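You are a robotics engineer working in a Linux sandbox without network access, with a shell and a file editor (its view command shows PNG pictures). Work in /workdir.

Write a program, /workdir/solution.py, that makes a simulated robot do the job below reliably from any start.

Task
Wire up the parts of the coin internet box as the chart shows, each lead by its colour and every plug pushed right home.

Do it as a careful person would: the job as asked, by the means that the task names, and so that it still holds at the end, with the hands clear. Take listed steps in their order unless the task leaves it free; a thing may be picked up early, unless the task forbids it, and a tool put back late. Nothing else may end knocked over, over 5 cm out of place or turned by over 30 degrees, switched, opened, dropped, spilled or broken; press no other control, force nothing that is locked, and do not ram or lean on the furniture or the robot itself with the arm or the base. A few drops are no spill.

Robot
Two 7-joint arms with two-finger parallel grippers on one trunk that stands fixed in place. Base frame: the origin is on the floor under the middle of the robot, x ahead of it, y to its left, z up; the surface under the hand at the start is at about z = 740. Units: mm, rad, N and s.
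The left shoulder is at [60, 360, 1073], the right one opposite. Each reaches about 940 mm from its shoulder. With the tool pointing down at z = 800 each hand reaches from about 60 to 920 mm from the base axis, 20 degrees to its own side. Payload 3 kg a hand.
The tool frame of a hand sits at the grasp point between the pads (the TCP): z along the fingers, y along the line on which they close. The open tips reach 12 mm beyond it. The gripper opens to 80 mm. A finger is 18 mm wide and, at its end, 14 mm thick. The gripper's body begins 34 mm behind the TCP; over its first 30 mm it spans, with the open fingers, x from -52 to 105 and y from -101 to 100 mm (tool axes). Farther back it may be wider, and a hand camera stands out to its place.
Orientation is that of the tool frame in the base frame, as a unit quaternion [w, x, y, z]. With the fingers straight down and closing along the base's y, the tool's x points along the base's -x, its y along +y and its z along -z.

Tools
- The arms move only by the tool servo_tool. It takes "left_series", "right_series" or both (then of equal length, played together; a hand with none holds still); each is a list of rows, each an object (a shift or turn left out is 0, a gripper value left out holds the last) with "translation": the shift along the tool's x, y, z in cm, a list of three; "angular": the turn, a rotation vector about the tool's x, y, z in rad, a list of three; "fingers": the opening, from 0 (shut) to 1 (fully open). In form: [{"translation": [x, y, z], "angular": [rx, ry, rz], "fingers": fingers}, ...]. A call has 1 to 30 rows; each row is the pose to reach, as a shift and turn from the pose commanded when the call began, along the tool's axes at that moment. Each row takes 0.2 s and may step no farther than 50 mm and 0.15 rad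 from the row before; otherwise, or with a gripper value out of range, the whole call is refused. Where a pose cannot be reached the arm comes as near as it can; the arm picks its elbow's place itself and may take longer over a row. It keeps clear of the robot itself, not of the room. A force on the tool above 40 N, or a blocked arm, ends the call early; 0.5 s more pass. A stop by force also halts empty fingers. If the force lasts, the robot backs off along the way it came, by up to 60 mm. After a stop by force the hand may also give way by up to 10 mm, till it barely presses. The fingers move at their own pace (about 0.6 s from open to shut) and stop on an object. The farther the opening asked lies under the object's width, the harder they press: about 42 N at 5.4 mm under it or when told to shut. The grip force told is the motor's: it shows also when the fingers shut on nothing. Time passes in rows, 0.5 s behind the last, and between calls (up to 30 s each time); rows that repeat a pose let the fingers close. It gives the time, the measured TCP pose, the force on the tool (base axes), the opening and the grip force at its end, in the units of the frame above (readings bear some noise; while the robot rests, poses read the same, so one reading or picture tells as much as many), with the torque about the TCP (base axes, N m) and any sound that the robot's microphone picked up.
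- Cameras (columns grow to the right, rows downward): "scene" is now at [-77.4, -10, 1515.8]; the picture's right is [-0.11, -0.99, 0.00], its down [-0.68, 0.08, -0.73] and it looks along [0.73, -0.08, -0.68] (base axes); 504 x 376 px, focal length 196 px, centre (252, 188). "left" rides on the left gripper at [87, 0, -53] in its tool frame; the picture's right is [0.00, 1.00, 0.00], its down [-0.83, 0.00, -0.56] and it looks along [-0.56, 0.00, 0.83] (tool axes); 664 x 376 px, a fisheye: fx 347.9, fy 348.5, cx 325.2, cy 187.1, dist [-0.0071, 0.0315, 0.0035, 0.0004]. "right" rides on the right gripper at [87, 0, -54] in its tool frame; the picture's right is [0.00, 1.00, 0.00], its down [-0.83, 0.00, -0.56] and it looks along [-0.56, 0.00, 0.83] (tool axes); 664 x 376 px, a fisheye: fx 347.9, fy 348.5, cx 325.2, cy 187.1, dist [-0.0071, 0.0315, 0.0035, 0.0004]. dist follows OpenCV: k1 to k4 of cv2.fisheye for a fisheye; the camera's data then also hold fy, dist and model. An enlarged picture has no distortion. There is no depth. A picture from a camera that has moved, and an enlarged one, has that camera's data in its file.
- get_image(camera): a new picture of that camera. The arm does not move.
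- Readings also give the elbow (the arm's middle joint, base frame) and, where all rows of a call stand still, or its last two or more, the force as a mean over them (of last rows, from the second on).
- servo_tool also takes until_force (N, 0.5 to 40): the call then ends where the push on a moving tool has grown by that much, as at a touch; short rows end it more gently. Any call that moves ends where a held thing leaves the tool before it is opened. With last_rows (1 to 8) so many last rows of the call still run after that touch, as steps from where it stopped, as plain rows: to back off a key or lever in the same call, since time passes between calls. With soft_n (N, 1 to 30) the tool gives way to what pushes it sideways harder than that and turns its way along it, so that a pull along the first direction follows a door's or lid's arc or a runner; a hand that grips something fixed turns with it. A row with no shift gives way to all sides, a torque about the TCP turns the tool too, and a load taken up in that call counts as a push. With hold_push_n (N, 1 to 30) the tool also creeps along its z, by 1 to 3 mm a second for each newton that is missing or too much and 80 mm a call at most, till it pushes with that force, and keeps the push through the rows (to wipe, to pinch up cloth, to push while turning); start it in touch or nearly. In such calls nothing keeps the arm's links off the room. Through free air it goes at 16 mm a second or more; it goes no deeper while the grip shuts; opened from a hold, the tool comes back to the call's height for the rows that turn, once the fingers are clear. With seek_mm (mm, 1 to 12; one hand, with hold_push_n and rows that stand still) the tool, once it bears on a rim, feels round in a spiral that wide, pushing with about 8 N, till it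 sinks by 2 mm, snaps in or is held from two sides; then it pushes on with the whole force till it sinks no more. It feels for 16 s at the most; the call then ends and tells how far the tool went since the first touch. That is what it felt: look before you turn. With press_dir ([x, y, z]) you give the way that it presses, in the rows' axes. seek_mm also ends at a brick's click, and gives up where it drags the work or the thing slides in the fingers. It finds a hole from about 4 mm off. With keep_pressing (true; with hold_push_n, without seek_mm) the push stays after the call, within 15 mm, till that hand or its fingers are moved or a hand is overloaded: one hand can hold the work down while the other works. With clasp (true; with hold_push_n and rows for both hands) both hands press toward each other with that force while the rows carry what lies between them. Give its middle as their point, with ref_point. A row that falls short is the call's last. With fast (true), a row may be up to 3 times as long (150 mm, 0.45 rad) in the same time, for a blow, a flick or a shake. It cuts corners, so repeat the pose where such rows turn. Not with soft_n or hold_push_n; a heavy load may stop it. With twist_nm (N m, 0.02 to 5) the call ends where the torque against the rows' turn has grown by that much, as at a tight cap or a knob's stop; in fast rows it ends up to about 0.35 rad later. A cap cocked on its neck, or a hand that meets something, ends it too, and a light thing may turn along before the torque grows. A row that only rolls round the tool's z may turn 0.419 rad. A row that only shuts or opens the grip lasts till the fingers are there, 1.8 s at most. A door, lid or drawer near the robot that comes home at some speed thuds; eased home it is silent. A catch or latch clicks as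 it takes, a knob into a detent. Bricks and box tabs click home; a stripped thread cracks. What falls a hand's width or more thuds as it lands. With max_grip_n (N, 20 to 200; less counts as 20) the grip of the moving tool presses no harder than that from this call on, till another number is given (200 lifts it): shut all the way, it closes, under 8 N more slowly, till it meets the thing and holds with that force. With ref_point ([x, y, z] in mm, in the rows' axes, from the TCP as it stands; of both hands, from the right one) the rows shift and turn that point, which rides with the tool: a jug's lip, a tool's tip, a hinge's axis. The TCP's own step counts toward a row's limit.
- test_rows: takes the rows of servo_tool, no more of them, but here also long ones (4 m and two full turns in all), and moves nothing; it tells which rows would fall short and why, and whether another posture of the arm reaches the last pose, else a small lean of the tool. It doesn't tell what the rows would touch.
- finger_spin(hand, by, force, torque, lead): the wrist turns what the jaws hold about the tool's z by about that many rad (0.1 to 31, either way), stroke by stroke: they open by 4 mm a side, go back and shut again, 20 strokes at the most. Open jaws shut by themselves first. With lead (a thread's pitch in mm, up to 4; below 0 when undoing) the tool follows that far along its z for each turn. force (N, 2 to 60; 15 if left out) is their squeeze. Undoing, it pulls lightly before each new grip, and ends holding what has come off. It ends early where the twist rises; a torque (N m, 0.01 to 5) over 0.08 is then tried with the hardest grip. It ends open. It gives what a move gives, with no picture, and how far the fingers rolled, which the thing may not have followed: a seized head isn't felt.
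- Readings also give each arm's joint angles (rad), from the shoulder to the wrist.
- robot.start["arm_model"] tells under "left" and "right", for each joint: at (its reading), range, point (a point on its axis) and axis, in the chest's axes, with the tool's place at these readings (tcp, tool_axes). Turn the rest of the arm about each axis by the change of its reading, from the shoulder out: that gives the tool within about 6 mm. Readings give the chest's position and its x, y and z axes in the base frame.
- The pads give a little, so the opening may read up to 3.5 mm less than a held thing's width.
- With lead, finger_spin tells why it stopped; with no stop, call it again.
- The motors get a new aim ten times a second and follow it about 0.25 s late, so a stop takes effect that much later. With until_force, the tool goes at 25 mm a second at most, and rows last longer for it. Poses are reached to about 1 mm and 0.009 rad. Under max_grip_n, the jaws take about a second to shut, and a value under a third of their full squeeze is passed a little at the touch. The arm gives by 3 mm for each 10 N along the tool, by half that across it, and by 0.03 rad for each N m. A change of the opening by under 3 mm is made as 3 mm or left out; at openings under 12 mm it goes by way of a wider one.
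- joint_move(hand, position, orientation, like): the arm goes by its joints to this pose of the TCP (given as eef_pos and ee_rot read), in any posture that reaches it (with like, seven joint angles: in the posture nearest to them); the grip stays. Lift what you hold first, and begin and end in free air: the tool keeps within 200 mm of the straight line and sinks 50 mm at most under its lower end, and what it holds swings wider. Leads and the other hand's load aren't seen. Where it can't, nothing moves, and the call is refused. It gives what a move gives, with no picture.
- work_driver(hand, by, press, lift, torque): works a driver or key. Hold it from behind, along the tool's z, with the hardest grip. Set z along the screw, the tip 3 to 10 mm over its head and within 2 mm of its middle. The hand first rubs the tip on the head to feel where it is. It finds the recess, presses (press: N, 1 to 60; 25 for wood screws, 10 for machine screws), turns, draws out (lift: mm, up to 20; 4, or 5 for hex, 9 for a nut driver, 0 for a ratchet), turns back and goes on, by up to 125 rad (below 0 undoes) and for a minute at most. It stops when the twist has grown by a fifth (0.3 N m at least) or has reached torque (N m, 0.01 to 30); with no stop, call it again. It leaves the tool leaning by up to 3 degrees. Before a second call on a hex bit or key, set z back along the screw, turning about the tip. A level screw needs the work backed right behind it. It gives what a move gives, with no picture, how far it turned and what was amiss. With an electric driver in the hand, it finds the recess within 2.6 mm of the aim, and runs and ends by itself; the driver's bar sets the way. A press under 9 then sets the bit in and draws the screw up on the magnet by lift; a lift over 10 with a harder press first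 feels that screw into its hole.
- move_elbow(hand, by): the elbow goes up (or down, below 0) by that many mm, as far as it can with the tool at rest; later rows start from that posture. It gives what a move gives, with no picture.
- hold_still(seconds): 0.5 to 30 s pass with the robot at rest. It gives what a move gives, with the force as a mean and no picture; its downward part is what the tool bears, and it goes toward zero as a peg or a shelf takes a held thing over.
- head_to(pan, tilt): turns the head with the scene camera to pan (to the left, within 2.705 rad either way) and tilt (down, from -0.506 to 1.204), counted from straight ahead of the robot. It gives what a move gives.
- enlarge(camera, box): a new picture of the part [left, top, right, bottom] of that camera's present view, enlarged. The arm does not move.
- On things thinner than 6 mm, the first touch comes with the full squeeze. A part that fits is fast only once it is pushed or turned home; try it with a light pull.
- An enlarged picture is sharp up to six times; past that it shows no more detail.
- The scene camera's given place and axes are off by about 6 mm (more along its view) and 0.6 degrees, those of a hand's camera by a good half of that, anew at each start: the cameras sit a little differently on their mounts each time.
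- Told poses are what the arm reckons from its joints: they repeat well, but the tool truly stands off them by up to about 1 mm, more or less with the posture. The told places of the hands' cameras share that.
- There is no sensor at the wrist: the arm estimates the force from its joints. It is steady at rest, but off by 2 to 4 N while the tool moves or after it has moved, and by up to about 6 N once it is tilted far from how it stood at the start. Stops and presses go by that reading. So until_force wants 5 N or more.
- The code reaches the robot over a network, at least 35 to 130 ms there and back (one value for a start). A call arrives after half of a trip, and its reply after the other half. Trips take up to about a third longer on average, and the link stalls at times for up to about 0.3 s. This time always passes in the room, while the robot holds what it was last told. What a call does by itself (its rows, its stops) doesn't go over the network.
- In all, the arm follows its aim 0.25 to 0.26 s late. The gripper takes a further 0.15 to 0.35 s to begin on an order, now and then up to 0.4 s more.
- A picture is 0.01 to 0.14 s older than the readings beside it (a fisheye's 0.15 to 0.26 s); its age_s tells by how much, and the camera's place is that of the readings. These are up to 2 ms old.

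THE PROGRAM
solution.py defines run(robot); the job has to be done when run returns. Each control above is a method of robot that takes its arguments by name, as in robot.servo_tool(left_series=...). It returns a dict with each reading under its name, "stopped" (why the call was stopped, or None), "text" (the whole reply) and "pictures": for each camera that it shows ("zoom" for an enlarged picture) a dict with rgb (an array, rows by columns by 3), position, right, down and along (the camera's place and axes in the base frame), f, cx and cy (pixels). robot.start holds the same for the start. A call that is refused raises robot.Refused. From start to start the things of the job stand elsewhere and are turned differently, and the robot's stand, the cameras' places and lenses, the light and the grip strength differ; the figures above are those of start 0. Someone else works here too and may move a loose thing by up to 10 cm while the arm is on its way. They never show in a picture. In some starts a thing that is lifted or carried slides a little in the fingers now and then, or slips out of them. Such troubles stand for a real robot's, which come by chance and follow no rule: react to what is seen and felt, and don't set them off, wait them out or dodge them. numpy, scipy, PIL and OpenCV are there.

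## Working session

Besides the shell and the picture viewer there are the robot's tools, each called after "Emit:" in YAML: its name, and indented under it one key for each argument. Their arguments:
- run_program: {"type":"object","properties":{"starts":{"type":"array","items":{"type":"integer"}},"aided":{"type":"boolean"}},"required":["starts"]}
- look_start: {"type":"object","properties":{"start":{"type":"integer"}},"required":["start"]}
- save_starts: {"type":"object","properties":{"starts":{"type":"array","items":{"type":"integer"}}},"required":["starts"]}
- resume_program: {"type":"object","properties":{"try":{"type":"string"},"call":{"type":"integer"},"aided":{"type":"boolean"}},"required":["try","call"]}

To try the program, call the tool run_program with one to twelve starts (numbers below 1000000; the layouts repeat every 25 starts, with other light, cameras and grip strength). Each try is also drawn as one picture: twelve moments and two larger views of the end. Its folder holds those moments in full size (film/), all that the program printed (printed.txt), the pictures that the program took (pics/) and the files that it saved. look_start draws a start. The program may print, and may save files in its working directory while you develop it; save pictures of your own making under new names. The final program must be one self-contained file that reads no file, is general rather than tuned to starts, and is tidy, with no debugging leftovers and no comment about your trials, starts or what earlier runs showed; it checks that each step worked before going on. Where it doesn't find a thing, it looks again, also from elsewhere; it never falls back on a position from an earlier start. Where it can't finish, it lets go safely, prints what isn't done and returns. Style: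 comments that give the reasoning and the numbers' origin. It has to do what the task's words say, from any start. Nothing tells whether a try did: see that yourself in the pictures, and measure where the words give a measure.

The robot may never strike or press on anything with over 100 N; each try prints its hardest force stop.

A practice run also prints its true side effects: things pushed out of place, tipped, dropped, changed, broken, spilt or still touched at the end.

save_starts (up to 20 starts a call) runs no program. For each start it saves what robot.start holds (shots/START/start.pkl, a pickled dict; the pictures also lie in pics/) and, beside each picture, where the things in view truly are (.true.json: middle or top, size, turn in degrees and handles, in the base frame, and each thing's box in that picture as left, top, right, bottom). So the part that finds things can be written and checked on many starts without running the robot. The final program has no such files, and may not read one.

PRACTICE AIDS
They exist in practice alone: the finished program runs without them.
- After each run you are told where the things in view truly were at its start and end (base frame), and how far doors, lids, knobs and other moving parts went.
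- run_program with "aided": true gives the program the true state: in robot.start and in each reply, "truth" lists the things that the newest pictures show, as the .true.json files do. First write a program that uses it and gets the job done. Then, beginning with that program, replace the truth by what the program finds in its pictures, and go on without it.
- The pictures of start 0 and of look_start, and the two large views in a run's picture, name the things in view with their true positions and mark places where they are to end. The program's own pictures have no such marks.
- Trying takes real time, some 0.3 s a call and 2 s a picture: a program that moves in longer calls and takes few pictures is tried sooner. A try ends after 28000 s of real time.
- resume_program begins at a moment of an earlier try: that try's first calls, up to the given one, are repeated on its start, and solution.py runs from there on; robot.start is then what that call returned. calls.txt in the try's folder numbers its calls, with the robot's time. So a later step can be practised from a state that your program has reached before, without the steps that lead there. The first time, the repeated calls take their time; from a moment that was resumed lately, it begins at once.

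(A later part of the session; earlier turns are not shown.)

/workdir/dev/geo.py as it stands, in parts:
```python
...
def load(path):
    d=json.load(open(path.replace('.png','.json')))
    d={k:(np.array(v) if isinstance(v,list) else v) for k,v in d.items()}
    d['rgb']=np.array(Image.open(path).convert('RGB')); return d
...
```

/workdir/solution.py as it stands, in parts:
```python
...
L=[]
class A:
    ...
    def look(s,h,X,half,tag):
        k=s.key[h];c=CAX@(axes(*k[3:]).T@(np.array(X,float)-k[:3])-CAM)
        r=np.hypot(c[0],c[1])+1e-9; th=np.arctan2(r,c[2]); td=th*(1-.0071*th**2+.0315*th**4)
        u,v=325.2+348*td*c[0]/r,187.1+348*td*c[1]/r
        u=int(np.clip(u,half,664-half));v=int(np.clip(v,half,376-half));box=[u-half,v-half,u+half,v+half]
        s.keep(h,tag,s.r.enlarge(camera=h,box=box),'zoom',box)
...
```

```bash
cd /workdir && cat > src/1_things.py <<'E'
"""Wires up the coin internet box as its chart shows.

The hands first calibrate their cameras and measure where the board stands.
Then one loop runs until every plug is home: look the table over, pick the
easiest next step, do it, and check it.  A step is one of
  - fetch: carry a plug that lies too near the boxes out into the open,
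  - tug: draw a plug that can't be gripped into the open by its cable,
  - plug in: grip a plug by its sides, line it up by sight and push it home.
Nothing is carried over from step to step but which sockets are filled, so a
lead that is moved or dropped is simply found again by the next look.

Lengths are in mm and angles in degrees.  Places are in the board's frame: the
origin lies on the table under the middle of the timer's face, x points into
the boxes, y to the left and z up.  A hand's pose is [x, y, z, yaw, pitch].
"""
import itertools
from collections import namedtuple

import cv2
import numpy as np
from scipy.optimize import least_squares
from scipy.spatial.transform import Rotation

# ---------------------------------------------------------------- the things
# Sizes of the kit are measured from pictures with calibrated hand cameras.

TABLE_Z = 740.0  # the task's figure; the sockets' measured height refines it

# width and height of the body; length, width and height of the metal tip;
# outer size of the socket's hole (one figure: round)
Kind = namedtuple("Kind", "width height tip tip_width tip_height hole")
RJ45 = Kind(15, 13, 13, 11.7, 8.0, (12.9, 9.2))
USB = Kind(17, 12, 9, 12.0, 4.5, (13.2, 5.7))
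BARREL = Kind(12, 12, 10, 5.5, 5.5, (6.7,))
PIN = Kind(12, 12, 14, 3.0, 3.0, (4.7,))
HALF_BODY = 14.0  # every plug's body is 28 long ...
RELIEF = 10.0  # ... with a cone of this length leading to the cable
CABLE = 4.0  # the cables' diameter

# The chart: which colour goes to which socket.  Each lead's sockets are listed
# from left to right.  The grey lead's other end is fixed in the coin slot.
Socket = namedtuple("Socket", "name colour kind y")
SOCKETS = (
    Socket("ANTENNA LAN", "blue", RJ45, 180),
    Socket("TIMER COIN", "grey", PIN, 78),
    Socket("TIMER ANT", "blue", RJ45, 26),
    Socket("TIMER NET", "yellow", RJ45, -26),
    Socket("TIMER 5V", "white", BARREL, -78),
    Socket("POWER UNIT 5V", "white", USB, -182),
    Socket("POWER UNIT 12V", "red", BARREL, -238),
    Socket("MODEM 12V", "red", BARREL, -355),
    Socket("MODEM LAN", "yellow", RJ45, -415),
)
SOCKET_Z = 43.0
HOME_X = -HALF_BODY - 0.3  # middle of a plug's body that sits flush with the face
CABLE_LENGTH = {"grey": 290, "blue": 290, "yellow": 550, "white": 270, "red": 270}
GREY_OUTLET = np.array([0.0, 285.0, 24.0])

TIMER_WIDTH = 220.0
BOARD_X, BOARD_Z = -6.0, 9.0  # the front edge and the top of the board
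# Fixed obstacles as (low corner, high corner).
FIXTURES = (
    ((-900, -1500, -100), (900, 1500, 0)),  # table
    ((BOARD_X, -490, 0), (200, 350, BOARD_Z)),  # board
    ((-9, 252, 0), (200, 318, 132)),  # coin slot, with room for its button
    ((0, 142, 0), (200, 218, 168)),  # antenna
    ((0, -111, 0), (200, 111, 92)),  # timer
    ((0, -275, 0), (200, -145, 92)),  # power unit
    ((0, -461, 0), (200, -309, 92)),  # modem
    ((170, -900, 0), (900, 900, 400)),  # the chart, somewhere behind
)

# ----------------------------------------------------------------- the hands
# In tool axes.  Figures from the task, and from pictures of the other hand.

HANDS = ("left", "right")
SIDE = {"left": 1, "right": -1}
SHOULDER = np.array([60.0, 360.0, 1073.0])  # the left one, in the base frame
FULL_OPENING = 80.0
FINGERS_DOWN = np.diag([-1.0, 1.0, -1.0])
CAMERA_PLACE = np.array([87.0, 0.0, -53.5])
CAMERA_AXES = np.array([[0, 1, 0], [-0.8267, 0, -0.5627], [-0.5627, 0, 0.8267]])
# The corner at the tip of an open finger where white backing meets black pad.
FINGER_MARK = np.array([9.1, 49.2, 9.9])
PAD_EDGE = np.array([9.0, 0.0, 12.0])  # the pads' lowest edge when the hand leans


class Setback(Exception):
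    """A step didn't go as planned; the main loop looks again and goes on."""


# ------------------------------------------------------------------ geometry


def turn(yaw, pitch=0.0):
    """Axes turned by yaw about the vertical, with their x raised by pitch."""
    cy, sy = np.cos(np.radians(yaw)), np.sin(np.radians(yaw))
    cp, sp = np.cos(np.radians(pitch)), np.sin(np.radians(pitch))
    return np.array([[cy * cp, -sy, -cy * sp], [sy * cp, cy, -sy * sp], [sp, 0, cp]])


def tool_axes(pose):
    """At yaw 0 the jaws close along y, and pitch leans the fingers forward."""
    return turn(pose[3], pose[4]) @ FINGERS_DOWN


def pose_with(point, place, yaw, pitch):
    """The pose that brings a point of the tool to a place."""
    axes = turn(yaw, pitch) @ FINGERS_DOWN
    return np.r_[np.asarray(place, float) - axes @ point, yaw, pitch]


def shifted(pose, x=0.0, y=0.0, z=0.0):
    return pose + np.array([x, y, z, 0, 0])


def wrapped(angle, middle=0.0):
    """The same direction, within half a turn of middle."""
    return (angle - middle + 180) % 360 - 180 + middle


def box_skin(low, high, spacing):
    """Points all over the surface of a box."""
    ticks = [np.linspace(a, b, int(np.ceil((b - a) / spacing)) + 1) for a, b in zip(low, high)]
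    grid = np.stack(np.meshgrid(*ticks), -1).reshape(-1, 3)
    return grid[(np.isclose(grid, low) | np.isclose(grid, high)).any(1)]


FINGER_SKIN = np.vstack([
    box_skin((-9, 0, -7), (9, 14.5, 12), 3),
    box_skin((-10, 5, -16), (10, 20, -7), 5),
    box_skin((-10.5, 0, -34), (10.5, 26.5, -16), 6),
])
BODY_SKIN = np.vstack([
    box_skin((-22, -101, -64), (22, 101, -34), 8),
    box_skin((-32, -101, -100), (32, 101, -64), 12),
    box_skin((-52, -17, -80), (-24, 17, -44.5), 6),  # the black box opposite the camera
    box_skin((22, -13, -90), (85, 13, -62), 10),  # the camera's bracket
    box_skin((-13, -13.5, -24), (13, 13.5, 0), 4) @ CAMERA_AXES + (87.5, 0, -54.7),  # the camera
    box_skin((-46, -46, -260), (46, 46, -100), 16),  # the wrist
])


def hand_points(pose, opening):
    """The skin of a hand at that pose."""
    finger = FINGER_SKIN + (0, opening / 2, 0)
    return np.vstack([finger, finger * (1, -1, 1), BODY_SKIN]) @ tool_axes(pose).T + pose[:3]


def gap_to_box(points, low, high):
    """How far the nearest point stays out of a box (below 0: is inside it)."""
    return np.maximum(np.subtract(low, points), points - high).max(1).min()


class Plug:
    """A plug of some colour and kind: the middle of its body, and where it points."""

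    def __init__(self, colour, kind, place, heading, match=0.0):
        self.colour, self.kind, self.match = colour, kind, match
        self.place, self.heading = np.array(place, float), heading

    def gap_to(self, points):
        """How far the points stay from the body, the tip and the cable's cone."""
        kind = self.kind
        local = (points - self.place) @ turn(self.heading)
        body = np.array([HALF_BODY, kind.width / 2, kind.height / 2])
        tip = np.array([HALF_BODY + kind.tip, kind.tip_width / 2, kind.tip_height / 2])
        cone = np.array([HALF_BODY + RELIEF, 3.0, 3.0])
        return min(gap_to_box(local, -body, body),
                   gap_to_box(local, -tip * (0, 1, 1), tip),
                   gap_to_box(local, -cone, cone * (0, 1, 1)))


def seated(socket):
    """The plug as it sits in that socket."""
    return Plug(socket.colour, socket.kind, (HOME_X, socket.y, SOCKET_Z), 0.0)


E
cat > src/2_vision.py <<'E'
# -------------------------------------------------------------------- vision


def camera_pose(place, axes, mount):
    """Eye and axes (rows: right, down, along) of the camera on a tool.

    mount is how the camera sits off its drawing: a shift and a turn in its own axes.
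    """
    drawn = CAMERA_AXES @ axes.T
    eye = place + axes @ CAMERA_PLACE + mount[:3] @ drawn
    return eye, Rotation.from_rotvec(mount[3:], degrees=True).as_matrix() @ drawn


class View:
    """An enlarged (so undistorted) picture, with its camera's eye and axes."""

    def __init__(self, picture, eye, axes):
        self.picture, self.eye, self.axes = picture, eye, axes

    def in_camera(self, points):
        return (points - self.eye) @ self.axes.T

    def pixels(self, points):
        rays, lens = self.in_camera(points), self.picture
        return rays[..., :2] / np.maximum(rays[..., 2:], 1) * lens["f"] + (lens["cx"], lens["cy"])


class Sheet:
    """A view redrawn to scale on a plane, step mm to the pixel.

    The plane runs through centre; columns grow along across and rows along up.
    """

    def __init__(self, view, centre, across, up, size, step):
        self.eye, self.step = view.eye, step
        self.basis = np.array([across, up], float)
        self.normal = np.cross(across, up)
        half = np.round(np.array(size) / 2 / step).astype(int)
        self.origin = centre - half * step @ self.basis
        grid = np.stack(np.meshgrid(np.arange(2 * half[0] + 1), np.arange(2 * half[1] + 1)), -1)
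        self.points = self.origin + grid * step @ self.basis
        source = view.pixels(self.points).astype(np.float32)
        rgb = np.asarray(view.picture["rgb"], np.float32)
        self.seen = ((source >= 0) & (source <= np.array(rgb.shape[1::-1]) - 1)).all(-1)
        self.rgb = cv2.remap(rgb, source, None, cv2.INTER_LINEAR, borderMode=cv2.BORDER_REPLICATE)

    def pixels(self, points):
        """Where points on or off the plane show in this sheet."""
        rays = points - self.eye
        reach = (self.origin - self.eye) @ self.normal / (rays @ self.normal)
        return (self.eye + rays * reach[..., None] - self.origin) @ self.basis.T / self.step

    def best_place(self, image, pattern):
        """The point where a pattern of weights (odd-sized) answers most, and its answer."""
        answers = cv2.matchTemplate(image.astype(np.float32), pattern.astype(np.float32), cv2.TM_CCORR)
        _, answer, _, (column, row) = cv2.minMaxLoc(answers)
        point = row + pattern.shape[0] // 2, column + pattern.shape[1] // 2
        return self.points[point], answer if self.seen[point] else 0.0


def find_finger_mark(view, side):
    """The direction, in camera axes, of one finger's mark (view in tool axes), or None."""
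    # The window allows for a camera that sits 10 mm off.
    sheet = Sheet(view, FINGER_MARK * (1, side, 1), (0, side, 0), (0, 0, 1), (32, 42), 0.1)
    along, out = np.mgrid[-100:101, -45:46] * 0.1
    backing = (out > 0) & (out < 4) & (along < 0)
    pad = (out < 0) & (out > -4) & (along < 0)
    beyond = (out > 0) & (out < 4) & (along > 0) & (along < 4)
    pattern = 2 * backing / backing.sum() - pad / pad.sum() - beyond / beyond.sum()
    point, answer = sheet.best_place(np.log(sheet.rgb.min(2) + 15), pattern)
    # White against black and wood answers with about 2.
    return view.in_camera(point) if answer > 1.2 else None


def find_timer(view):
    """The foot of the timer's face as (x, y, yaw) in the view's frame, or None.

    The timer is the one big teal thing.  Drawn on the level of the board, the
    near edge of its patch is the true foot of its face.
    """
    centre = np.array([view.eye[0] + 270, view.eye[1], BOARD_Z])
    sheet = Sheet(view, centre, (0, 1, 0), (1, 0, 0), (1000, 500), 2.0)
    red, green, blue = np.moveaxis(cv2.blur(sheet.rgb, (3, 3)), 2, 0)
    teal = (blue > 1.45 * red + 5) & (blue > 0.95 * green) & sheet.seen
    teal = cv2.morphologyEx(teal.astype(np.uint8), cv2.MORPH_CLOSE, np.ones((1, 5)))
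    teal = cv2.morphologyEx(teal, cv2.MORPH_OPEN, np.ones((5, 15)))  # rubs out the blue lead
    count, patches, stats, _ = cv2.connectedComponentsWithStats(teal)
    if count < 2:
        return None
    patch = patches == 1 + np.argmax(stats[1:, cv2.CC_STAT_AREA])
    columns = np.flatnonzero(patch.any(0))
    edge = sheet.points[patch.argmax(0)[columns], columns, :2]
    best = edge[:0]
    for a, b in zip(edge[::4], edge[40::4]):  # the longest straight stretch of that edge
        on_line = edge[np.abs(np.cross(b - a, edge - a)) < 3 * np.linalg.norm(b - a)]
        best = max(best, on_line, key=len)
    if len(best) < 60 or abs(np.ptp(best[:, 1]) - TIMER_WIDTH) > 20:
        return None
    slope, offset = np.polyfit(best[:, 1], best[:, 0], 1)
    y = (best[0, 1] + best[-1, 1]) / 2
    return slope * y + offset, y, -np.degrees(np.arctan(slope))


def find_socket(view, socket, within):
    """The middle of a socket's hole, up to within mm from where it should be, or None."""
    size = np.array([16, 12]) + 2 * np.array(within)
    sheet = Sheet(view, np.array([0, socket.y, SOCKET_Z]), (0, 1, 0), (0, 0, 1), size, 0.1)
    up, across = np.abs(np.mgrid[-60:61, -80:81] * 0.1)
    hole = np.array(socket.kind.hole) / 2
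    out = np.hypot(across, up) - hole[0] if len(hole) == 1 else np.maximum(across - hole[0], up - hole[1])
    # Every hole is dark inside a thin bright rim, whatever the colour of its box.
    rim, inside = (out > 0) & (out < 0.7), (out < -0.1) & (out > -1.5)
    point, answer = sheet.best_place(np.log(sheet.rgb.mean(2) + 12), rim / rim.sum() - inside / inside.sum())
    return point if answer > 0.5 and sheet.seen.mean() > 0.9 else None


class Colours:
    """What each pixel of a sheet on the table's level shows.

    Colours are taken as log ratios to the wood around them, which takes out
    the light, the shadows and the camera's colour cast.  The thresholds lie
    about halfway between the wood and each lead.  share[name] runs from 0 to 1;
    "pale" stands for white and grey alike.
    """

    def __init__(self, sheet, edge):
        self.sheet = sheet
        x = sheet.points[..., 0]
        self.table = sheet.seen & (x < BOARD_X - 2) & (x > edge + 2)
        wood = np.where(self.table[..., None], sheet.rgb, np.median(sheet.rgb[self.table], 0))
        coarse = cv2.resize(wood, None, fx=sheet.step / 3, fy=sheet.step / 3, interpolation=cv2.INTER_AREA)
        wood = cv2.resize(cv2.medianBlur(coarse.astype(np.uint8), 27), x.shape[::-1]).astype(np.float32)
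        ratio = np.log(cv2.GaussianBlur(sheet.rgb, (0, 0), 0.7) + 8) - np.log(wood + 8)
        self.light = ratio.mean(2)
        reddish, yellowish = ratio[..., 0] - ratio[..., 1], ratio[..., 1] - ratio[..., 2]
        self.cool = -0.62 * reddish - 0.78 * yellowish

        def over(value, threshold):
            return np.clip((value - threshold) / 0.16 + 0.5, 0, 1)

        self.valid = sheet.seen & (x < 2)  # farther on, the boxes hide the table
        blue = over(self.cool - 0.5 * self.light, 0.55)
        self.share = {
            "blue": blue * self.valid,
            "red": over(reddish - 0.3 * yellowish, 0.3) * self.valid,
            "yellow": over(yellowish - reddish + 0.3 * self.light, 0.33) * (self.light > -0.35) * self.valid,
            "pale": over(self.cool, 0.2) * (1 - blue) * self.valid * (x > edge + 2),  # the floor is pale too
        }
        self.filled = np.clip(sum(self.share.values()), 0, 1)

    def hide(self, plug):
        """Takes a plug that is already in its socket out of the picture."""
        parts = [part * 1.15 for part in plug_shape(plug.kind)]
        covered = silhouette(self.sheet, parts, plug.place, turn(plug.heading), self.valid.shape) > 0
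        self.valid &= ~covered
        for share in (self.filled, *self.share.values()):
            share[covered] = 0


def tint(colour):
    return "pale" if colour in ("white", "grey") else colour


def plug_shape(kind):
    """Corners of a plug's tip, body (its edges are rounded) and cable cone."""
    signs = np.array(list(itertools.product((-1, 1), repeat=3)))
    half = np.array([HALF_BODY, kind.width / 2, kind.height / 2])
    body = np.vstack([signs * (half - 0.9 * (1 - axis)) for axis in np.eye(3)])
    tip = signs * (kind.tip / 2, kind.tip_width / 2, kind.tip_height / 2) + (HALF_BODY + kind.tip / 2, 0, 0)
    ring = np.array([(0, np.cos(a), np.sin(a)) for a in np.arange(8) * np.pi / 4])
    cone = np.vstack([4 * ring - (HALF_BODY, 0, 0), 2.5 * ring - (HALF_BODY + RELIEF, 0, 0)])
    return tip, body, cone


def silhouette(sheet, parts, place, axes, shape, corner=(0, 0)):
    """A plug drawn into a window of a sheet: 1 for its tip, 2 for the rest."""
    drawing = np.zeros(shape, np.uint8)
    for part, value in zip(parts, (1, 2, 2)):
        outline = (sheet.pixels(part @ axes.T + place) - corner) * 16
        cv2.fillConvexPoly(drawing, cv2.convexHull(outline.astype(np.int32)), value, shift=4)
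    return drawing


def climb(score, start, steps, rounds):
    """The nearest top of score, by steps along each axis that halve every round."""
    best, top = np.array(start, float), score(start)
    for moves in (np.diag(steps) / 2 ** n for n in range(rounds)):
        for _ in range(12):
            before = top
            for move in (*moves, *-moves):
                value = score(best + move)
                if value > top:
                    best, top = best + move, value
            if top == before:
                break
    return best, top


def fit_plug(colours, colour, kind, place, headings):
    """The plug near place whose silhouette covers the most of its colour and the least wood.

    Its match is 1 for a perfect cover.  Other leads count neither way, so a
    cable that lies across the plug doesn't pull the fit aside.
    """
    sheet, parts = colours.sheet, plug_shape(kind)
    middle = sheet.pixels(np.array(place, float)).astype(int)
    corner, far = np.maximum(middle - int(40 / sheet.step), 0), middle + int(40 / sheet.step)
    window = np.s_[corner[1]:far[1], corner[0]:far[0]]
    own, filled, valid = colours.share[tint(colour)][window], colours.filled[window], colours.valid[window]
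    for_body = (own - (1 - filled)) * valid
    # A tip is metal: pale or dark, but never a lead's colour.
    metal = np.maximum(colours.share["pale"][window], np.clip(-colours.light[window] * 3 - 1, 0, 1) * (1 - filled))
    for_tip = (metal - 0.5) * valid

    def draw(pose):
        return silhouette(sheet, parts, (pose[0], pose[1], place[2]), turn(pose[2]), own.shape, corner)

    def score(pose):
        drawing = draw(pose)
        return for_body[drawing == 2].sum() + for_tip[drawing == 1].sum()

    first = max(([*place[:2], heading] for heading in headings), key=score)
    starts = [first] if len(headings) == 1 else [first, np.add(first, (0, 0, 180))]
    pose, top = max((climb(score, start, (2, 2, 8), 4) for start in starts), key=lambda found: found[1])
    body = draw(pose) == 2
    plug = Plug(colour, kind, (pose[0], pose[1], place[2]), wrapped(pose[2]), top / max(body.sum(), 1))
    plug.light = np.percentile(colours.light[window][body], 65) if body.any() else 0.0
    plug.covered = (filled - own)[body].mean() if body.any() else 0.0
    return plug


def find_plugs(colours, sockets):
    """Every likely plug in one sheet, of the colours and kinds that those sockets take."""
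    found, step = [], colours.sheet.step
    for colour, kind in {(socket.colour, socket.kind) for socket in sockets}:
        # A body fills a 10 mm square, which a cable or two can't; 20 mm centre it.
        share = colours.share[tint(colour)].astype(np.float32)
        thick = cv2.blur(share, (int(10 / step),) * 2) > 0.68
        mass = cv2.GaussianBlur(share, (0, 0), 6 / step) * thick
        tops = thick & (mass == cv2.dilate(mass, np.ones((int(16 / step),) * 2)))
        for point in colours.sheet.points[tops][np.argsort(-mass[tops])][:6]:
            found.append(fit_plug(colours, colour, kind, (*point[:2], kind.height / 2), range(0, 360, 15)))
    return found


def sort_out(found, sockets):
    """The best set of plugs for those sockets, with no two in one place."""
    def worth(plug):
        # White is about 0.75 lighter than the wood (log ratio) and grey 0.55.
        lean = {"white": 1, "grey": -1}.get(plug.colour, 0)
        return plug.match + lean * np.clip(plug.light - 0.64, -0.2, 0.2)

    def distinct(plugs):
        return all(np.linalg.norm(a.place - b.place) > 11 for a, b in itertools.combinations(plugs, 2))

    plugs = []
    for shade in {tint(socket.colour) for socket in sockets}:
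        choices = [[None] + [plug for plug in found if (plug.colour, plug.kind) == (socket.colour, socket.kind)
                             and plug.match > 0.5]
                   for socket in sockets if tint(socket.colour) == shade]
        sets = ([plug for plug in choice if plug] for choice in itertools.product(*choices))
        plugs += max(filter(distinct, sets), key=lambda chosen: sum(map(worth, chosen)))
    return plugs


E
cat > dev/lib.py <<'E'
import sys,glob,types,pickle,time,numpy as np,cv2
from PIL import Image
def module():
    m=types.ModuleType('sol'); exec(compile(''.join(open(f).read() for f in sorted(glob.glob('/workdir/src/[1-8]_*.py'))),'/workdir/solution.py','exec'),m.__dict__); return m
S=module()
def q2R(q): return S.Rotation.from_quat([*q[1:],q[0]]).as_matrix()
def save(a,n='dev/t.png'): Image.fromarray(np.clip(a,0,255).astype('uint8')).save(n)
E
cat > dev/t_survey.py <<'E'
from lib import *
MM=pickle.load(open('dev/mount_eef.pkl','rb'))
for s in range(12):
    D=pickle.load(open(f'runs/013_start{s}/log.pkl','rb'));L=D['L'];O=np.array([790,D['y0'],740.])
    def view(l,O=O):
        h=l['cam'];m=MM[2*s+(h=='right')].copy();m[3:]=np.degrees(m[3:]/100)
        return S.View(l['pic'],*S.camera_pose(np.array(l['read'][h+'_eef_pos'])-O,q2R(l['read'][h+'_ee_rot']),m))
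    t0=time.time();found=[]
    for i,yc in ((10,330),(9,50),(13,-230),(12,-510)):
        sh=S.Sheet(view(L[i]),np.array([-135,yc,6.]),(0,1,0),(1,0,0),(360,290),.5);C=S.Colours(sh,-223)
        found+=S.find_plugs(C,S.SOCKETS)
    P=S.sort_out(found,S.SOCKETS);out=[]
    for T in D['truth']:
        if 'plug' not in T['name']: continue
        c=np.array(T['centre'])-O;hd=T['yaw']+90;c0=c
        cand=[p for p in P if p.colour==T['name'].split()[0]]
        if not cand: out.append(T['name'][0]+' MISSING');continue
        p=min(cand,key=lambda p:np.linalg.norm(p.place-c));c=c-S.turn(hd)[:,0]*(p.kind.tip-10)/2
        d=p.place-c;out.append(f"{p.colour[0]}{'U' if p.kind==S.USB else ''}{'!' if (p.kind==S.USB)!=(T['size'][0]>16) else ''}({d[0]:.0f},{d[1]:.0f},{S.wrapped(p.heading-hd):.0f}|{p.match:.2f})")
    fm=[S.find_finger_mark(S.View(L[i]['pic'],S.CAMERA_PLACE,S.CAMERA_AXES),1-2*(i%2)) is not None for i in range(4)]
    print(s,round(time.time()-t0,1),len(P),all(fm),' '.join(out))
E
python3 dev/t_survey.py
```

```text
0 1.9 9 True b(0,1,-1|1.09) b(-1,2,-1|1.05) y(0,0,0|1.06) y(0,-0,1|0.97) w(-0,0,0|0.95) wU(-0,-1,0|1.00) r(0,-1,-1|0.97) r(0,-0,0|0.92) g(-61,-86,-7|0.83)
1 1.6 9 True b(1,-1,-2|1.10) b(1,2,0|1.05) y(0,-1,0|0.96) y(1,1,1|0.86) w(1,-1,0|0.92) wU(0,-0,1|1.06) r(0,-0,-1|1.01) r(0,0,-1|0.94) g(1,1,0|0.90)
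2 1.8 9 True b(1,-0,0|1.07) b(1,1,0|1.07) y(1,-1,1|1.07) y(-0,1,1|0.99) w(-0,1,1|0.96) wU(-0,1,177|1.00) r(-1,0,1|0.99) r(-0,1,0|0.96) g(1,0,1|0.95)
3 1.8 9 True b(1,-1,0|1.08) b(1,1,-1|1.06) y(1,-1,0|1.03) y(-0,-0,0|0.99) w(0,-1,0|0.90) wU(-0,-1,0|1.07) r(0,-2,-1|0.92) r(-0,0,1|0.95) g(1,-0,0|0.90)
4 1.9 9 True b(0,-1,-1|1.06) b(2,0,-1|1.08) y(0,0,0|1.08) y(0,0,0|1.05) w(-1,-2,0|0.96) wU(-1,-1,1|1.02) r(-0,-1,0|0.96) r(0,-0,0|0.96) g(1,1,0|0.87)
5 2.1 9 True b(-0,0,0|1.01) b(0,3,1|1.06) y(-1,-1,0|1.02) y(-1,-1,1|0.96) w(-0,1,1|0.94) wU(-1,-2,1|1.06) r(0,-2,1|0.97) r(0,-1,0|0.99) g(0,2,1|0.90)
6 1.8 9 True b(2,-0,0|1.09) b(2,0,-1|1.08) y(2,-2,1|1.04) y(1,0,1|0.98) w(1,-2,-1|0.97) wU(1,-1,-1|1.07) r(1,0,0|0.95) r(1,-0,0|0.97) g(-73,-79,-1|0.89)
7 1.6 9 True b(-0,1,-1|1.11) b(-1,2,0|1.08) y(-1,0,0|1.09) y(0,1,0|0.99) w(0,-0,0|0.95) wU(0,-1,1|1.08) r(-0,0,1|0.97) r(0,1,0|0.98) g(-0,1,0|0.96)
8 1.9 9 True b(1,0,-2|1.09) b(1,2,-1|1.09) y(0,1,0|1.10) y(0,1,0|1.04) w(-0,-0,-1|0.98) wU(-0,-0,0|1.04) r(-0,0,-1|0.97) r(0,0,-1|1.00) g(0,1,0|0.96)
9 1.7 9 True b(0,0,0|1.09) b(-1,2,-1|1.07) y(-1,-0,0|0.98) y(0,-1,0|0.90) w(-0,1,0|0.95) wU(-0,-1,0|1.08) r(-0,-3,-1|0.94) r(0,-1,0|1.00) g(-0,1,0|0.95)
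10 1.4 9 True b(0,1,0|1.08) b(0,1,0|1.02) y(1,-0,0|1.02) y(-0,0,1|0.66) w(0,0,0|0.91) wU(0,-1,0|1.01) r(0,-0,0|0.93) r(1,-0,0|0.92) g(0,1,1|0.82)
11 1.6 9 True b(-0,1,-3|1.09) b(-0,2,1|1.08) y(-0,-1,0|1.05) y(1,-1,1|0.96) w(-0,0,0|0.92) wU(-1,-1,0|1.06) r(-1,-1,0|0.99) r(0,0,0|0.92) g(-1,1,1|0.94)
```

```bash
cd /workdir && cat > dev/t.py <<'E'
from lib import *
MM=pickle.load(open('dev/mount_eef.pkl','rb'))
ims=[]
for s,i,colour,kind,xy in ((2,12,'white',S.USB,(772,-386)),(5,9,'blue',S.RJ45,(619,-68)),(9,13,'red',S.BARREL,(755,-173)),(0,9,'blue',S.RJ45,(685,-48)),(10,12,'yellow',S.RJ45,(595,-531)),(11,9,'grey',S.PIN,(715,33)),(4,13,'white',S.BARREL,(682,-203)),(6,9,'yellow',S.RJ45,(744,107))):
    D=pickle.load(open(f'runs/013_start{s}/log.pkl','rb'));L=D['L'];O=np.array([790,D['y0'],740.])
    l=L[i];h=l['cam'];m=MM[2*s+(h=='right')].copy();m[3:]=np.degrees(m[3:]/100)
    v=S.View(l['pic'],*S.camera_pose(np.array(l['read'][h+'_eef_pos'])-O,q2R(l['read'][h+'_ee_rot']),m))
    c=np.r_[xy,746]-O
    C=S.Colours(S.Sheet(v,c,(0,1,0),(1,0,0),(120,120),.5),-223);p=S.fit_plug(C,colour,kind,c,range(0,360,15))
    sh=S.Sheet(v,c,(0,1,0),(1,0,0),(80,60),.2);im=sh.rgb.copy()
    for part in S.plug_shape(kind): cv2.polylines(im,[cv2.convexHull((sh.pixels(part@S.turn(p.heading).T+p.place)*16).astype('i4'))],True,(0,255,0),1,cv2.LINE_AA,4)
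    ims.append(im[:300,:400])
save(np.vstack([np.hstack(ims[:4]),np.hstack(ims[4:])]))
E
python3 dev/t.py
```

```text
(no output)
```

View /workdir/dev/t.png

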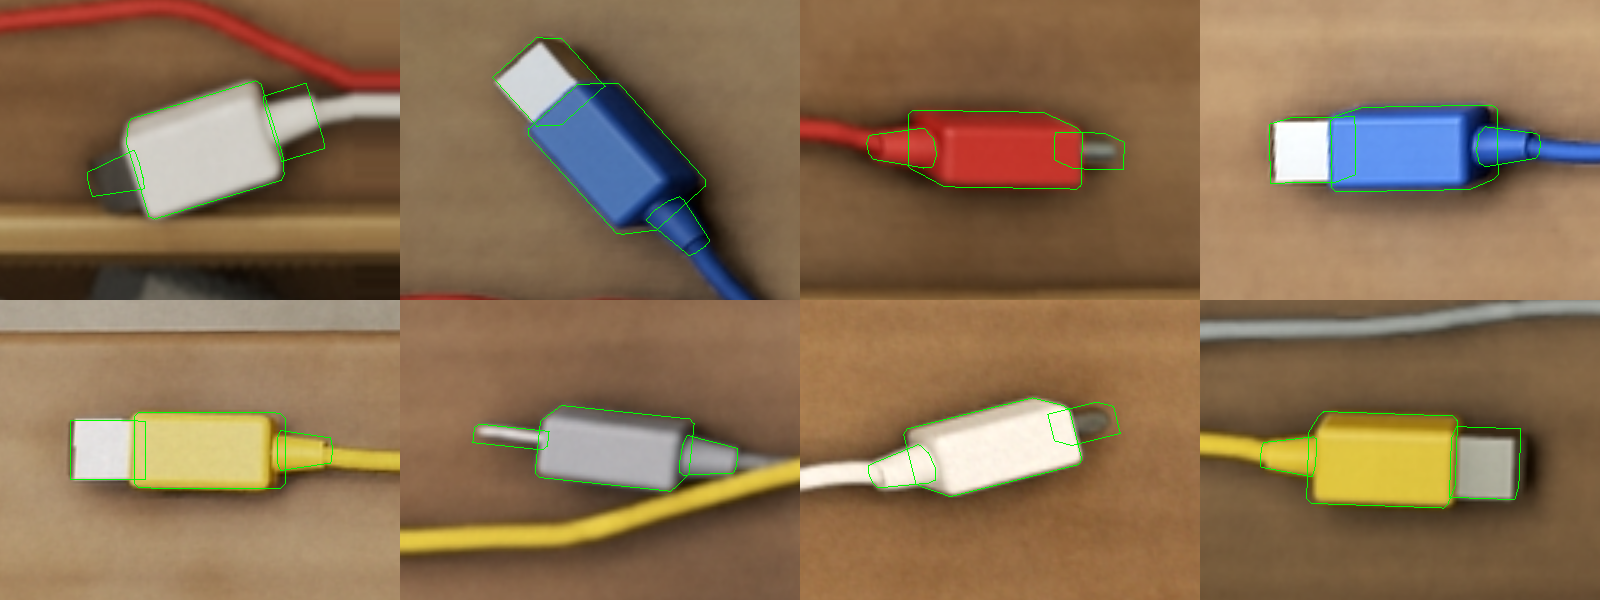

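```bash
cd /workdir && python3 - <<'E'
s=open('src/2_vision.py').read()
s=s.replace('''        blue = over(self.cool - 0.5 * self.light, 0.55)
''','''        blue = over(self.cool - 0.5 * self.light, 0.55)
        self.neutral = over(self.cool, 0.2) * (1 - blue) * (x > edge + 2)  # the floor is neutral too
''').replace('''over(self.cool, 0.2) * (1 - blue) * self.valid * (x > edge + 2),  # the floor is pale too''','''self.neutral * over(self.light, -0.1) * self.valid,''')
s=s.replace('''    """Corners of a plug's tip, body (its edges are rounded) and cable cone."""''','''    """Corners of a plug's tip, its body (with rounded edges), its cone and the start of its cable."""''')
s=s.replace('''    return tip, body, cone
''','''    stub = np.vstack([CABLE / 2 * ring - (HALF_BODY + RELIEF + length, 0, 0) for length in (0, 8)])
    return tip, body, cone, stub
''').replace("zip(parts, (1, 2, 2))","zip(parts, (1, 2, 2, 2))")
s=s.replace('''    metal = np.maximum(colours.share["pale"][window], np.clip(-colours.light[window] * 3 - 1, 0, 1) * (1 - filled))
    for_tip = (metal - 0.5) * valid

    def draw(pose):
        return silhouette(sheet, parts, (pose[0], pose[1], place[2]), turn(pose[2]), own.shape, corner)
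''','''    metal = np.maximum(colours.neutral[window], np.clip(-colours.light[window] * 3 - 1, 0, 1) * (1 - filled))
    for_tip = 1.5 * (metal - 0.5) * valid

    def draw(pose, shape=own.shape, corner=corner):
        return silhouette(sheet, parts, (pose[0], pose[1], place[2]), turn(pose[2]), shape, corner)
''').replace("np.maximum(middle - int(40 / sheet.step), 0), middle + int(40 / sheet.step)","np.maximum(middle - reach, 0), middle + reach").replace("    middle = sheet.pixels(np.array(place, float)).astype(int)\n","    middle, reach = sheet.pixels(np.array(place, float)).astype(int), int(45 / sheet.step)\n")
s=s.replace('''    plug = Plug(colour, kind, (pose[0], pose[1], place[2]), wrapped(pose[2]), top / max(body.sum(), 1))
''','''    whole = (draw(pose, (2 * reach, 2 * reach), middle - reach) == 2).sum()  # also what the sheet cuts off
    plug = Plug(colour, kind, (pose[0], pose[1], place[2]), wrapped(pose[2]), top / whole)
''')
s=s.replace("lean * np.clip(plug.light - 0.64, -0.2, 0.2)","lean * np.clip(plug.light - 0.64, -0.1, 0.1)")
open('src/2_vision.py','w').write(s)
E
python3 dev/t_survey.py
```

```text
0 2.0 9 True b(0,1,-3|1.12) b(-1,2,-1|1.07) y(0,1,-1|1.10) y(0,0,0|1.01) w(-0,-0,-2|0.92) wU(-0,-1,-1|0.99) r(0,-1,-2|0.94) r(0,-0,-1|0.90) g(-0,1,0|0.71)
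1 2.1 9 True b(1,-1,-2|1.13) b(1,2,-1|1.06) y(1,0,-2|1.00) y(1,1,0|0.88) w(1,-3,-3|0.83) wU(0,-0,-1|1.07) r(0,-0,-3|1.01) r(0,0,-2|0.92) g(1,1,1|0.70)
2 1.5 9 True b(1,-0,-2|1.09) b(1,1,-1|1.10) y(0,-0,-1|1.13) y(0,1,0|1.00) w(0,1,-3|0.93) wU(-1,1,-3|0.96) r(-1,0,-2|0.97) r(0,1,-1|0.95) g(1,0,1|0.85)
3 1.5 9 True b(0,-1,-1|1.09) b(1,1,-1|1.09) y(1,-1,-1|1.08) y(-0,-0,0|1.03) w(-0,-3,-4|0.83) wU(-0,-1,-1|1.09) r(0,-2,-2|0.90) r(0,-1,-1|0.92) g(1,-0,1|0.71)
4 1.3 9 True b(0,-1,-1|1.08) b(2,0,-1|1.12) y(0,0,0|1.13) y(0,0,0|1.10) w(-1,-2,-1|0.92) wU(-1,-1,0|1.01) r(-0,-1,-1|0.93) r(0,-0,-1|0.93) g(1,1,0|0.72)
5 1.4 9 True b(-0,1,-3|1.00) b(0,3,1|1.10) y(-1,-1,-1|1.05) y(-0,-1,0|0.99) w(0,2,-1|0.85) wU(-1,-2,0|1.06) r(0,-2,-1|0.95) r(0,-1,0|0.96) g(0,2,1|0.79)
6 1.2 9 True b(2,-0,-1|1.10) b(2,0,-1|1.11) y(2,-1,-1|1.07) y(1,0,0|1.02) w(1,-1,-2|0.90) wU(1,-1,-1|1.08) r(1,0,-2|0.92) r(1,-0,-1|0.94) g(1,-0,1|0.81)
7 1.3 9 True b(-0,1,-2|1.15) b(-1,2,-1|1.11) y(-1,1,-1|1.13) y(0,1,0|1.03) w(0,-1,-2|0.88) wU(0,-1,0|1.06) r(-0,-0,-1|0.95) r(0,1,-1|0.97) g(-0,1,0|0.86)
8 1.3 9 True b(1,0,-2|1.12) b(1,2,-1|1.13) y(0,1,-1|1.14) y(0,1,0|1.07) w(1,0,-2|0.92) wU(-0,-0,-1|1.04) r(0,0,-3|0.95) r(0,0,-1|1.00) g(0,1,1|0.86)
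9 1.4 9 True b(0,1,-3|1.14) b(-0,2,-2|1.09) y(-1,-2,-1|1.02) y(0,-1,0|0.94) w(-0,2,-2|0.84) wU(-0,-1,0|1.09) r(-1,2,-2|0.93) r(0,-1,-1|1.01) g(-0,1,1|0.84)
10 1.2 9 True b(0,1,-1|1.09) b(0,1,-1|1.05) y(1,0,-1|1.05) y(0,1,-1|0.70) w(0,-1,-2|0.85) wU(0,-1,-2|1.01) r(0,-0,-2|0.89) r(1,-0,-1|0.90) g(0,1,1|0.64)
11 1.1 9 True b(0,1,-4|1.13) b(-0,2,-1|1.11) y(-0,-0,-1|1.09) y(1,-1,1|1.00) w(-0,-1,-2|0.87) wU(-1,-1,0|1.06) r(-1,-1,-2|0.97) r(0,-0,-1|0.91) g(-1,1,0|0.75)
```

```bash
cd /workdir && python3 - <<'E'
s=open('src/2_vision.py').read()
s=s.replace('''    def draw(pose, shape=own.shape, corner=corner):
        return silhouette(sheet, parts, (pose[0], pose[1], place[2]), turn(pose[2]), shape, corner)

    def score(pose):
        drawing = draw(pose)
''','''    def draw(pose, parts=parts[:3], shape=own.shape, corner=corner):
        return silhouette(sheet, parts, (pose[0], pose[1], place[2]), turn(pose[2]), shape, corner)

    def score(pose, parts=parts[:3]):
        drawing = draw(pose, parts)
''').replace('''    pose, top = max((climb(score, start, (2, 2, 8), 4) for start in starts), key=lambda found: found[1])
''','''    # The cable bends, so it only helps to tell the plug's back from its front.
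    pose, top = max((climb(score, start, (2, 2, 8), 4) for start in starts), key=lambda found: score(found[0], parts))
''').replace("draw(pose, (2 * reach, 2 * reach), middle - reach)","draw(pose, shape=(2 * reach, 2 * reach), corner=middle - reach)").replace("over(self.light, -0.1)","over(self.light, -0.35)")
open('src/2_vision.py','w').write(s)
E
python3 dev/t_survey.py
cat > dev/t.py <<'E'
from lib import *
MM=pickle.load(open('dev/mount_eef.pkl','rb'))
for s in range(12):
    D=pickle.load(open(f'runs/013_start{s}/log.pkl','rb'));L=D['L'];O=np.array([0,0,740.])
    out=[]
    for i in (6,7):
        l=L[i];h=l['cam'];m=MM[2*s+(h=='right')].copy();m[3:]=0
        p=l['pic'];K=np.array([[p['f'],0,p['cx']],[0,p['fy'],p['cy']],[0,0,1]]);N=np.array([[240,0,332],[0,240,188],[0,0,1.]])
        rgb=cv2.fisheye.undistortImage(p['rgb'],K,np.array(p['dist']),Knew=N)
        v=S.View(dict(rgb=rgb,f=240,cx=332,cy=188),*S.camera_pose(np.array(l['read'][h+'_eef_pos'])-O,q2R(l['read'][h+'_ee_rot']),m))
        r=S.find_timer(v);out.append(None if r is None else np.round(np.array(r)-[790,D['y0'],0],1))
    print(s,D['y0'],out)
E
python3 dev/t.py
```

```text
0 2.1 9 True b(0,1,-1|1.14) b(-1,2,-1|1.09) y(0,0,0|1.13) y(0,0,1|1.02) w(0,-0,-1|0.95) wU(-0,-1,0|1.03) r(0,-1,-1|0.97) r(0,-0,0|0.91) g(-0,1,0|0.86)
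1 1.7 9 True b(1,-1,-2|1.15) b(1,2,0|1.10) y(0,-1,0|1.01) y(1,1,1|0.89) w(1,-1,0|0.91) wU(0,-0,1|1.10) r(0,0,-1|1.02) r(0,0,-1|0.93) g(1,1,0|0.87)
2 1.7 9 True b(1,-0,0|1.11) b(0,1,1|1.13) y(1,-0,0|1.12) y(-0,1,1|1.04) w(-0,1,1|0.95) wU(-1,1,-3|0.99) r(-1,0,1|0.99) r(-0,1,0|0.96) g(1,0,1|0.94)
3 2.1 9 True b(1,-1,0|1.13) b(1,1,-1|1.11) y(1,-1,-1|1.10) y(-0,-0,0|1.05) w(0,-1,-1|0.90) wU(-0,-1,0|1.11) r(0,-2,-1|0.91) r(-0,0,1|0.95) g(1,-0,1|0.87)
4 2.0 9 True b(1,-1,-1|1.10) b(2,0,-1|1.12) y(0,0,0|1.15) y(0,0,0|1.12) w(-0,-2,0|0.96) wU(-1,-1,1|1.05) r(-0,-1,0|0.96) r(0,-0,0|0.96) g(1,1,0|0.85)
5 2.2 9 True b(-0,1,-2|1.03) b(0,3,1|1.11) y(-1,-1,0|1.07) y(-1,-1,0|1.00) w(-0,0,2|0.93) wU(-1,-2,1|1.11) r(0,-2,1|0.97) r(0,-1,0|0.99) g(0,2,1|0.87)
6 1.9 9 True b(2,-0,-1|1.14) b(2,0,-1|1.13) y(2,-2,1|1.10) y(1,0,1|1.03) w(1,-2,-1|0.97) wU(1,-1,-1|1.11) r(1,0,0|0.94) r(1,-0,0|0.97) g(1,-0,0|0.94)
7 2.1 9 True b(-0,1,-1|1.17) b(-1,2,0|1.13) y(-1,0,0|1.16) y(0,1,0|1.04) w(-0,1,0|0.93) wU(0,-1,1|1.12) r(-0,0,1|0.97) r(0,1,0|0.99) g(-0,1,0|0.95)
8 2.1 9 True b(1,0,-2|1.14) b(1,2,-1|1.15) y(0,1,0|1.18) y(0,1,0|1.10) w(0,-0,0|0.98) wU(-0,0,0|1.08) r(0,0,0|0.96) r(0,0,-1|1.01) g(0,1,1|0.96)
9 2.1 9 True b(0,1,-1|1.15) b(-1,2,0|1.12) y(-1,-1,0|1.05) y(0,-1,0|0.95) w(-0,1,0|0.94) wU(-0,-1,1|1.12) r(-0,2,-1|0.96) r(-0,-1,1|1.01) g(-1,1,0|0.94)
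10 1.8 9 True b(0,1,0|1.13) b(0,1,1|1.07) y(1,-0,0|1.09) y(-0,1,1|0.71) w(0,0,0|0.92) wU(0,-0,0|1.04) r(0,-0,0|0.92) r(1,-0,0|0.92) g(0,1,1|0.79)
11 1.8 9 True b(-0,1,-3|1.14) b(-0,2,1|1.12) y(-0,-1,0|1.10) y(1,-1,1|1.00) w(0,-0,0|0.92) wU(-1,-1,0|1.10) r(-1,-1,0|0.99) r(0,0,0|0.92) g(-1,1,0|0.94)
0 -15 [array([ 7.4, -8.8, -0.4]), array([ 6.8,  0.9, -0. ])]
1 -65 [array([ 6.7, -8.2,  0.1]), array([ 3.2, -1. , -0. ])]
2 -15 [None, array([ 1.4,  1.2, -0.1])]
3 35 [array([ 2.1, -5.1,  0.9]), None]
4 -115 [array([ 39.7, -43.7,   0.7]), array([ 2.1, -0.3, -0.1])]
5 35 [None, array([ 5.6,  5. , -0.1])]
6 -15 [None, array([ 0.8,  1.2, -0.1])]
7 -15 [array([ 4.7, -6.2,  0.1]), array([ 4.9,  0.2, -0.1])]
8 35 [array([ 3.9, -5.8,  0.1]), array([ 7.1,  4.3, -0.7])]
9 -115 [array([ 33. , -37.8,   0. ]), array([ 9.4,  0.6, -0.4])]
10 -65 [array([ 29.6, -38.4,  -0.9]), array([ 6.2,  2.3, -0.8])]
11 -15 [array([ 5.8, -8.3,  0.3]), array([ 6.1,  3.7, -0. ])]
```

```bash
cd /workdir && sed -i 's/0.3 \* self.light, 0.33)/0.3 * self.light, 0.28)/' src/2_vision.py && cat > dev/t2.py <<'E'
from lib import *
MM=pickle.load(open('dev/mount_eef.pkl','rb'));ims=[]
for s,i in ((4,6),(10,6),(2,6),(3,7),(6,6),(9,7)):
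        D=pickle.load(open(f'runs/013_start{s}/log.pkl','rb'));L=D['L'];O=np.array([0,0,740.])
        l=L[i];h=l['cam'];m=MM[2*s+(h=='right')].copy();m[3:]=0
        p=l['pic'];K=np.array([[p['f'],0,p['cx']],[0,p['fy'],p['cy']],[0,0,1]]);N=np.array([[240,0,332],[0,240,188],[0,0,1.]])
        rgb=cv2.fisheye.undistortImage(p['rgb'],K,np.array(p['dist']),Knew=N)
        v=S.View(dict(rgb=rgb,f=240,cx=332,cy=188),*S.camera_pose(np.array(l['read'][h+'_eef_pos'])-O,q2R(l['read'][h+'_ee_rot']),m))
        sh=S.Sheet(v,np.array([880,D['y0'],9.]),(0,1,0),(1,0,0),(520,320),1.);r,g,b=np.moveaxis(sh.rgb,2,0)
        t=(b>1.45*r+5)&(b>.95*g);im=sh.rgb.copy();im[cv2.Canny(t.astype('u1')*255,50,100)>0]=(255,255,0);ims.append(im[::-1,::-1])
save(np.vstack([np.hstack(ims[:3]),np.hstack(ims[3:])]))
E
python3 dev/t2.py
```

```text
(no output)
```

View /workdir/dev/t.png

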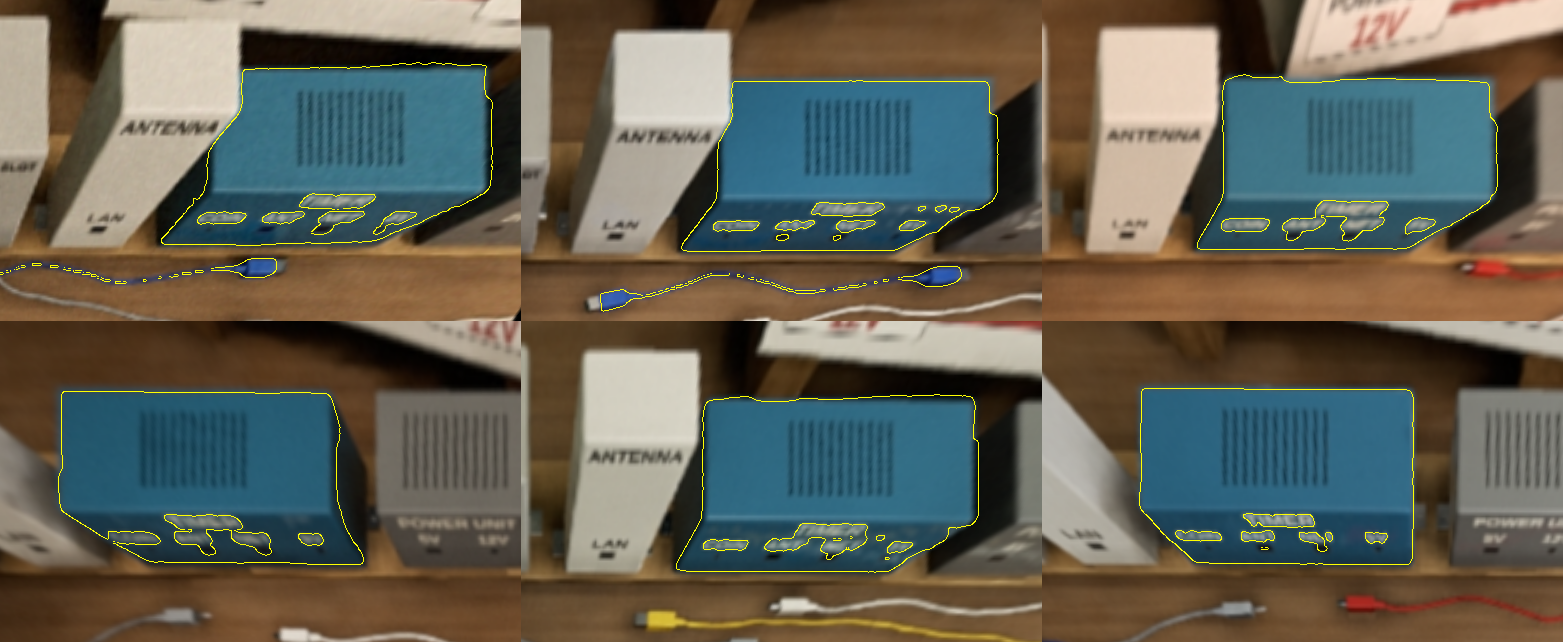

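```bash
cd /workdir && python3 - <<'E'
s=open('src/2_vision.py').read()
a=s.index("    red, green, blue = np.moveaxis(cv2.blur");b=s.index("    columns = np.flatnonzero(patch.any(0))")
s=s[:a]+'''    red, green, blue = np.moveaxis(sheet.rgb, 2, 0)
    teal = (blue > 1.3 * red + 3) & (blue > 0.95 * green) & sheet.seen
    teal = cv2.morphologyEx(teal.astype(np.uint8), cv2.MORPH_OPEN, np.ones((3, 3)))  # rubs out the blue cable
    count, patches, stats, _ = cv2.connectedComponentsWithStats(teal)
    if count < 2:
        return None
    patch = patches == 1 + np.argmax(stats[1:, cv2.CC_STAT_AREA])
'''+s[b:]
s=s.replace("np.abs(np.cross(b - a, edge - a)) < 3 * np.linalg.norm(b - a)","np.abs((edge - a) @ (b - a)[::-1] @ np.eye(1) if False else (edge - a) @ ((b - a)[::-1] * (1, -1))) < 3 * np.linalg.norm(b - a)".replace("(edge - a) @ (b - a)[::-1] @ np.eye(1) if False else ",""))
open('src/2_vision.py','w').write(s)
E
python3 dev/t.py
```

```text
0 -15 [array([ 5.8, -7.8, -0. ]), array([ 5.4, -1.1, -0.1])]
1 -65 [array([  5. , -10.2,   0.4]), array([ 2.4,  3. , -0.9])]
2 -15 [array([ 2. , -1.8,  0.1]), array([ 1.3,  1.2, -0.1])]
3 35 [array([ 1. , -5.1,  0.5]), array([ 8.9,  9.6, -0.9])]
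4 -115 [array([  7.6, -12.7,   0.8]), array([ 0.9, -0.3, -0.7])]
5 35 [array([ 2.9, -2.1,  0.1]), array([ 5.4,  8. , -0.4])]
6 -15 [array([ 0.8, -4.8, -0.2]), array([ 0.6,  2.2, -0.1])]
7 -15 [array([ 3.9, -8.2,  0.9]), array([ 3.8,  3.2, -0.9])]
8 35 [array([ 3. , -5.8, -0.4]), array([ 5.5, -0.7, -0.1])]
9 -115 [array([ 2.6, -4.8,  0.1]), array([ 8.6,  2.6, -0.8])]
10 -65 [array([  0.3, -10.4,   0.4]), array([ 4.9,  2.3, -0.9])]
11 -15 [array([ 5.7, -4.3,  0. ]), array([ 5.1,  6.7, -0.6])]
```

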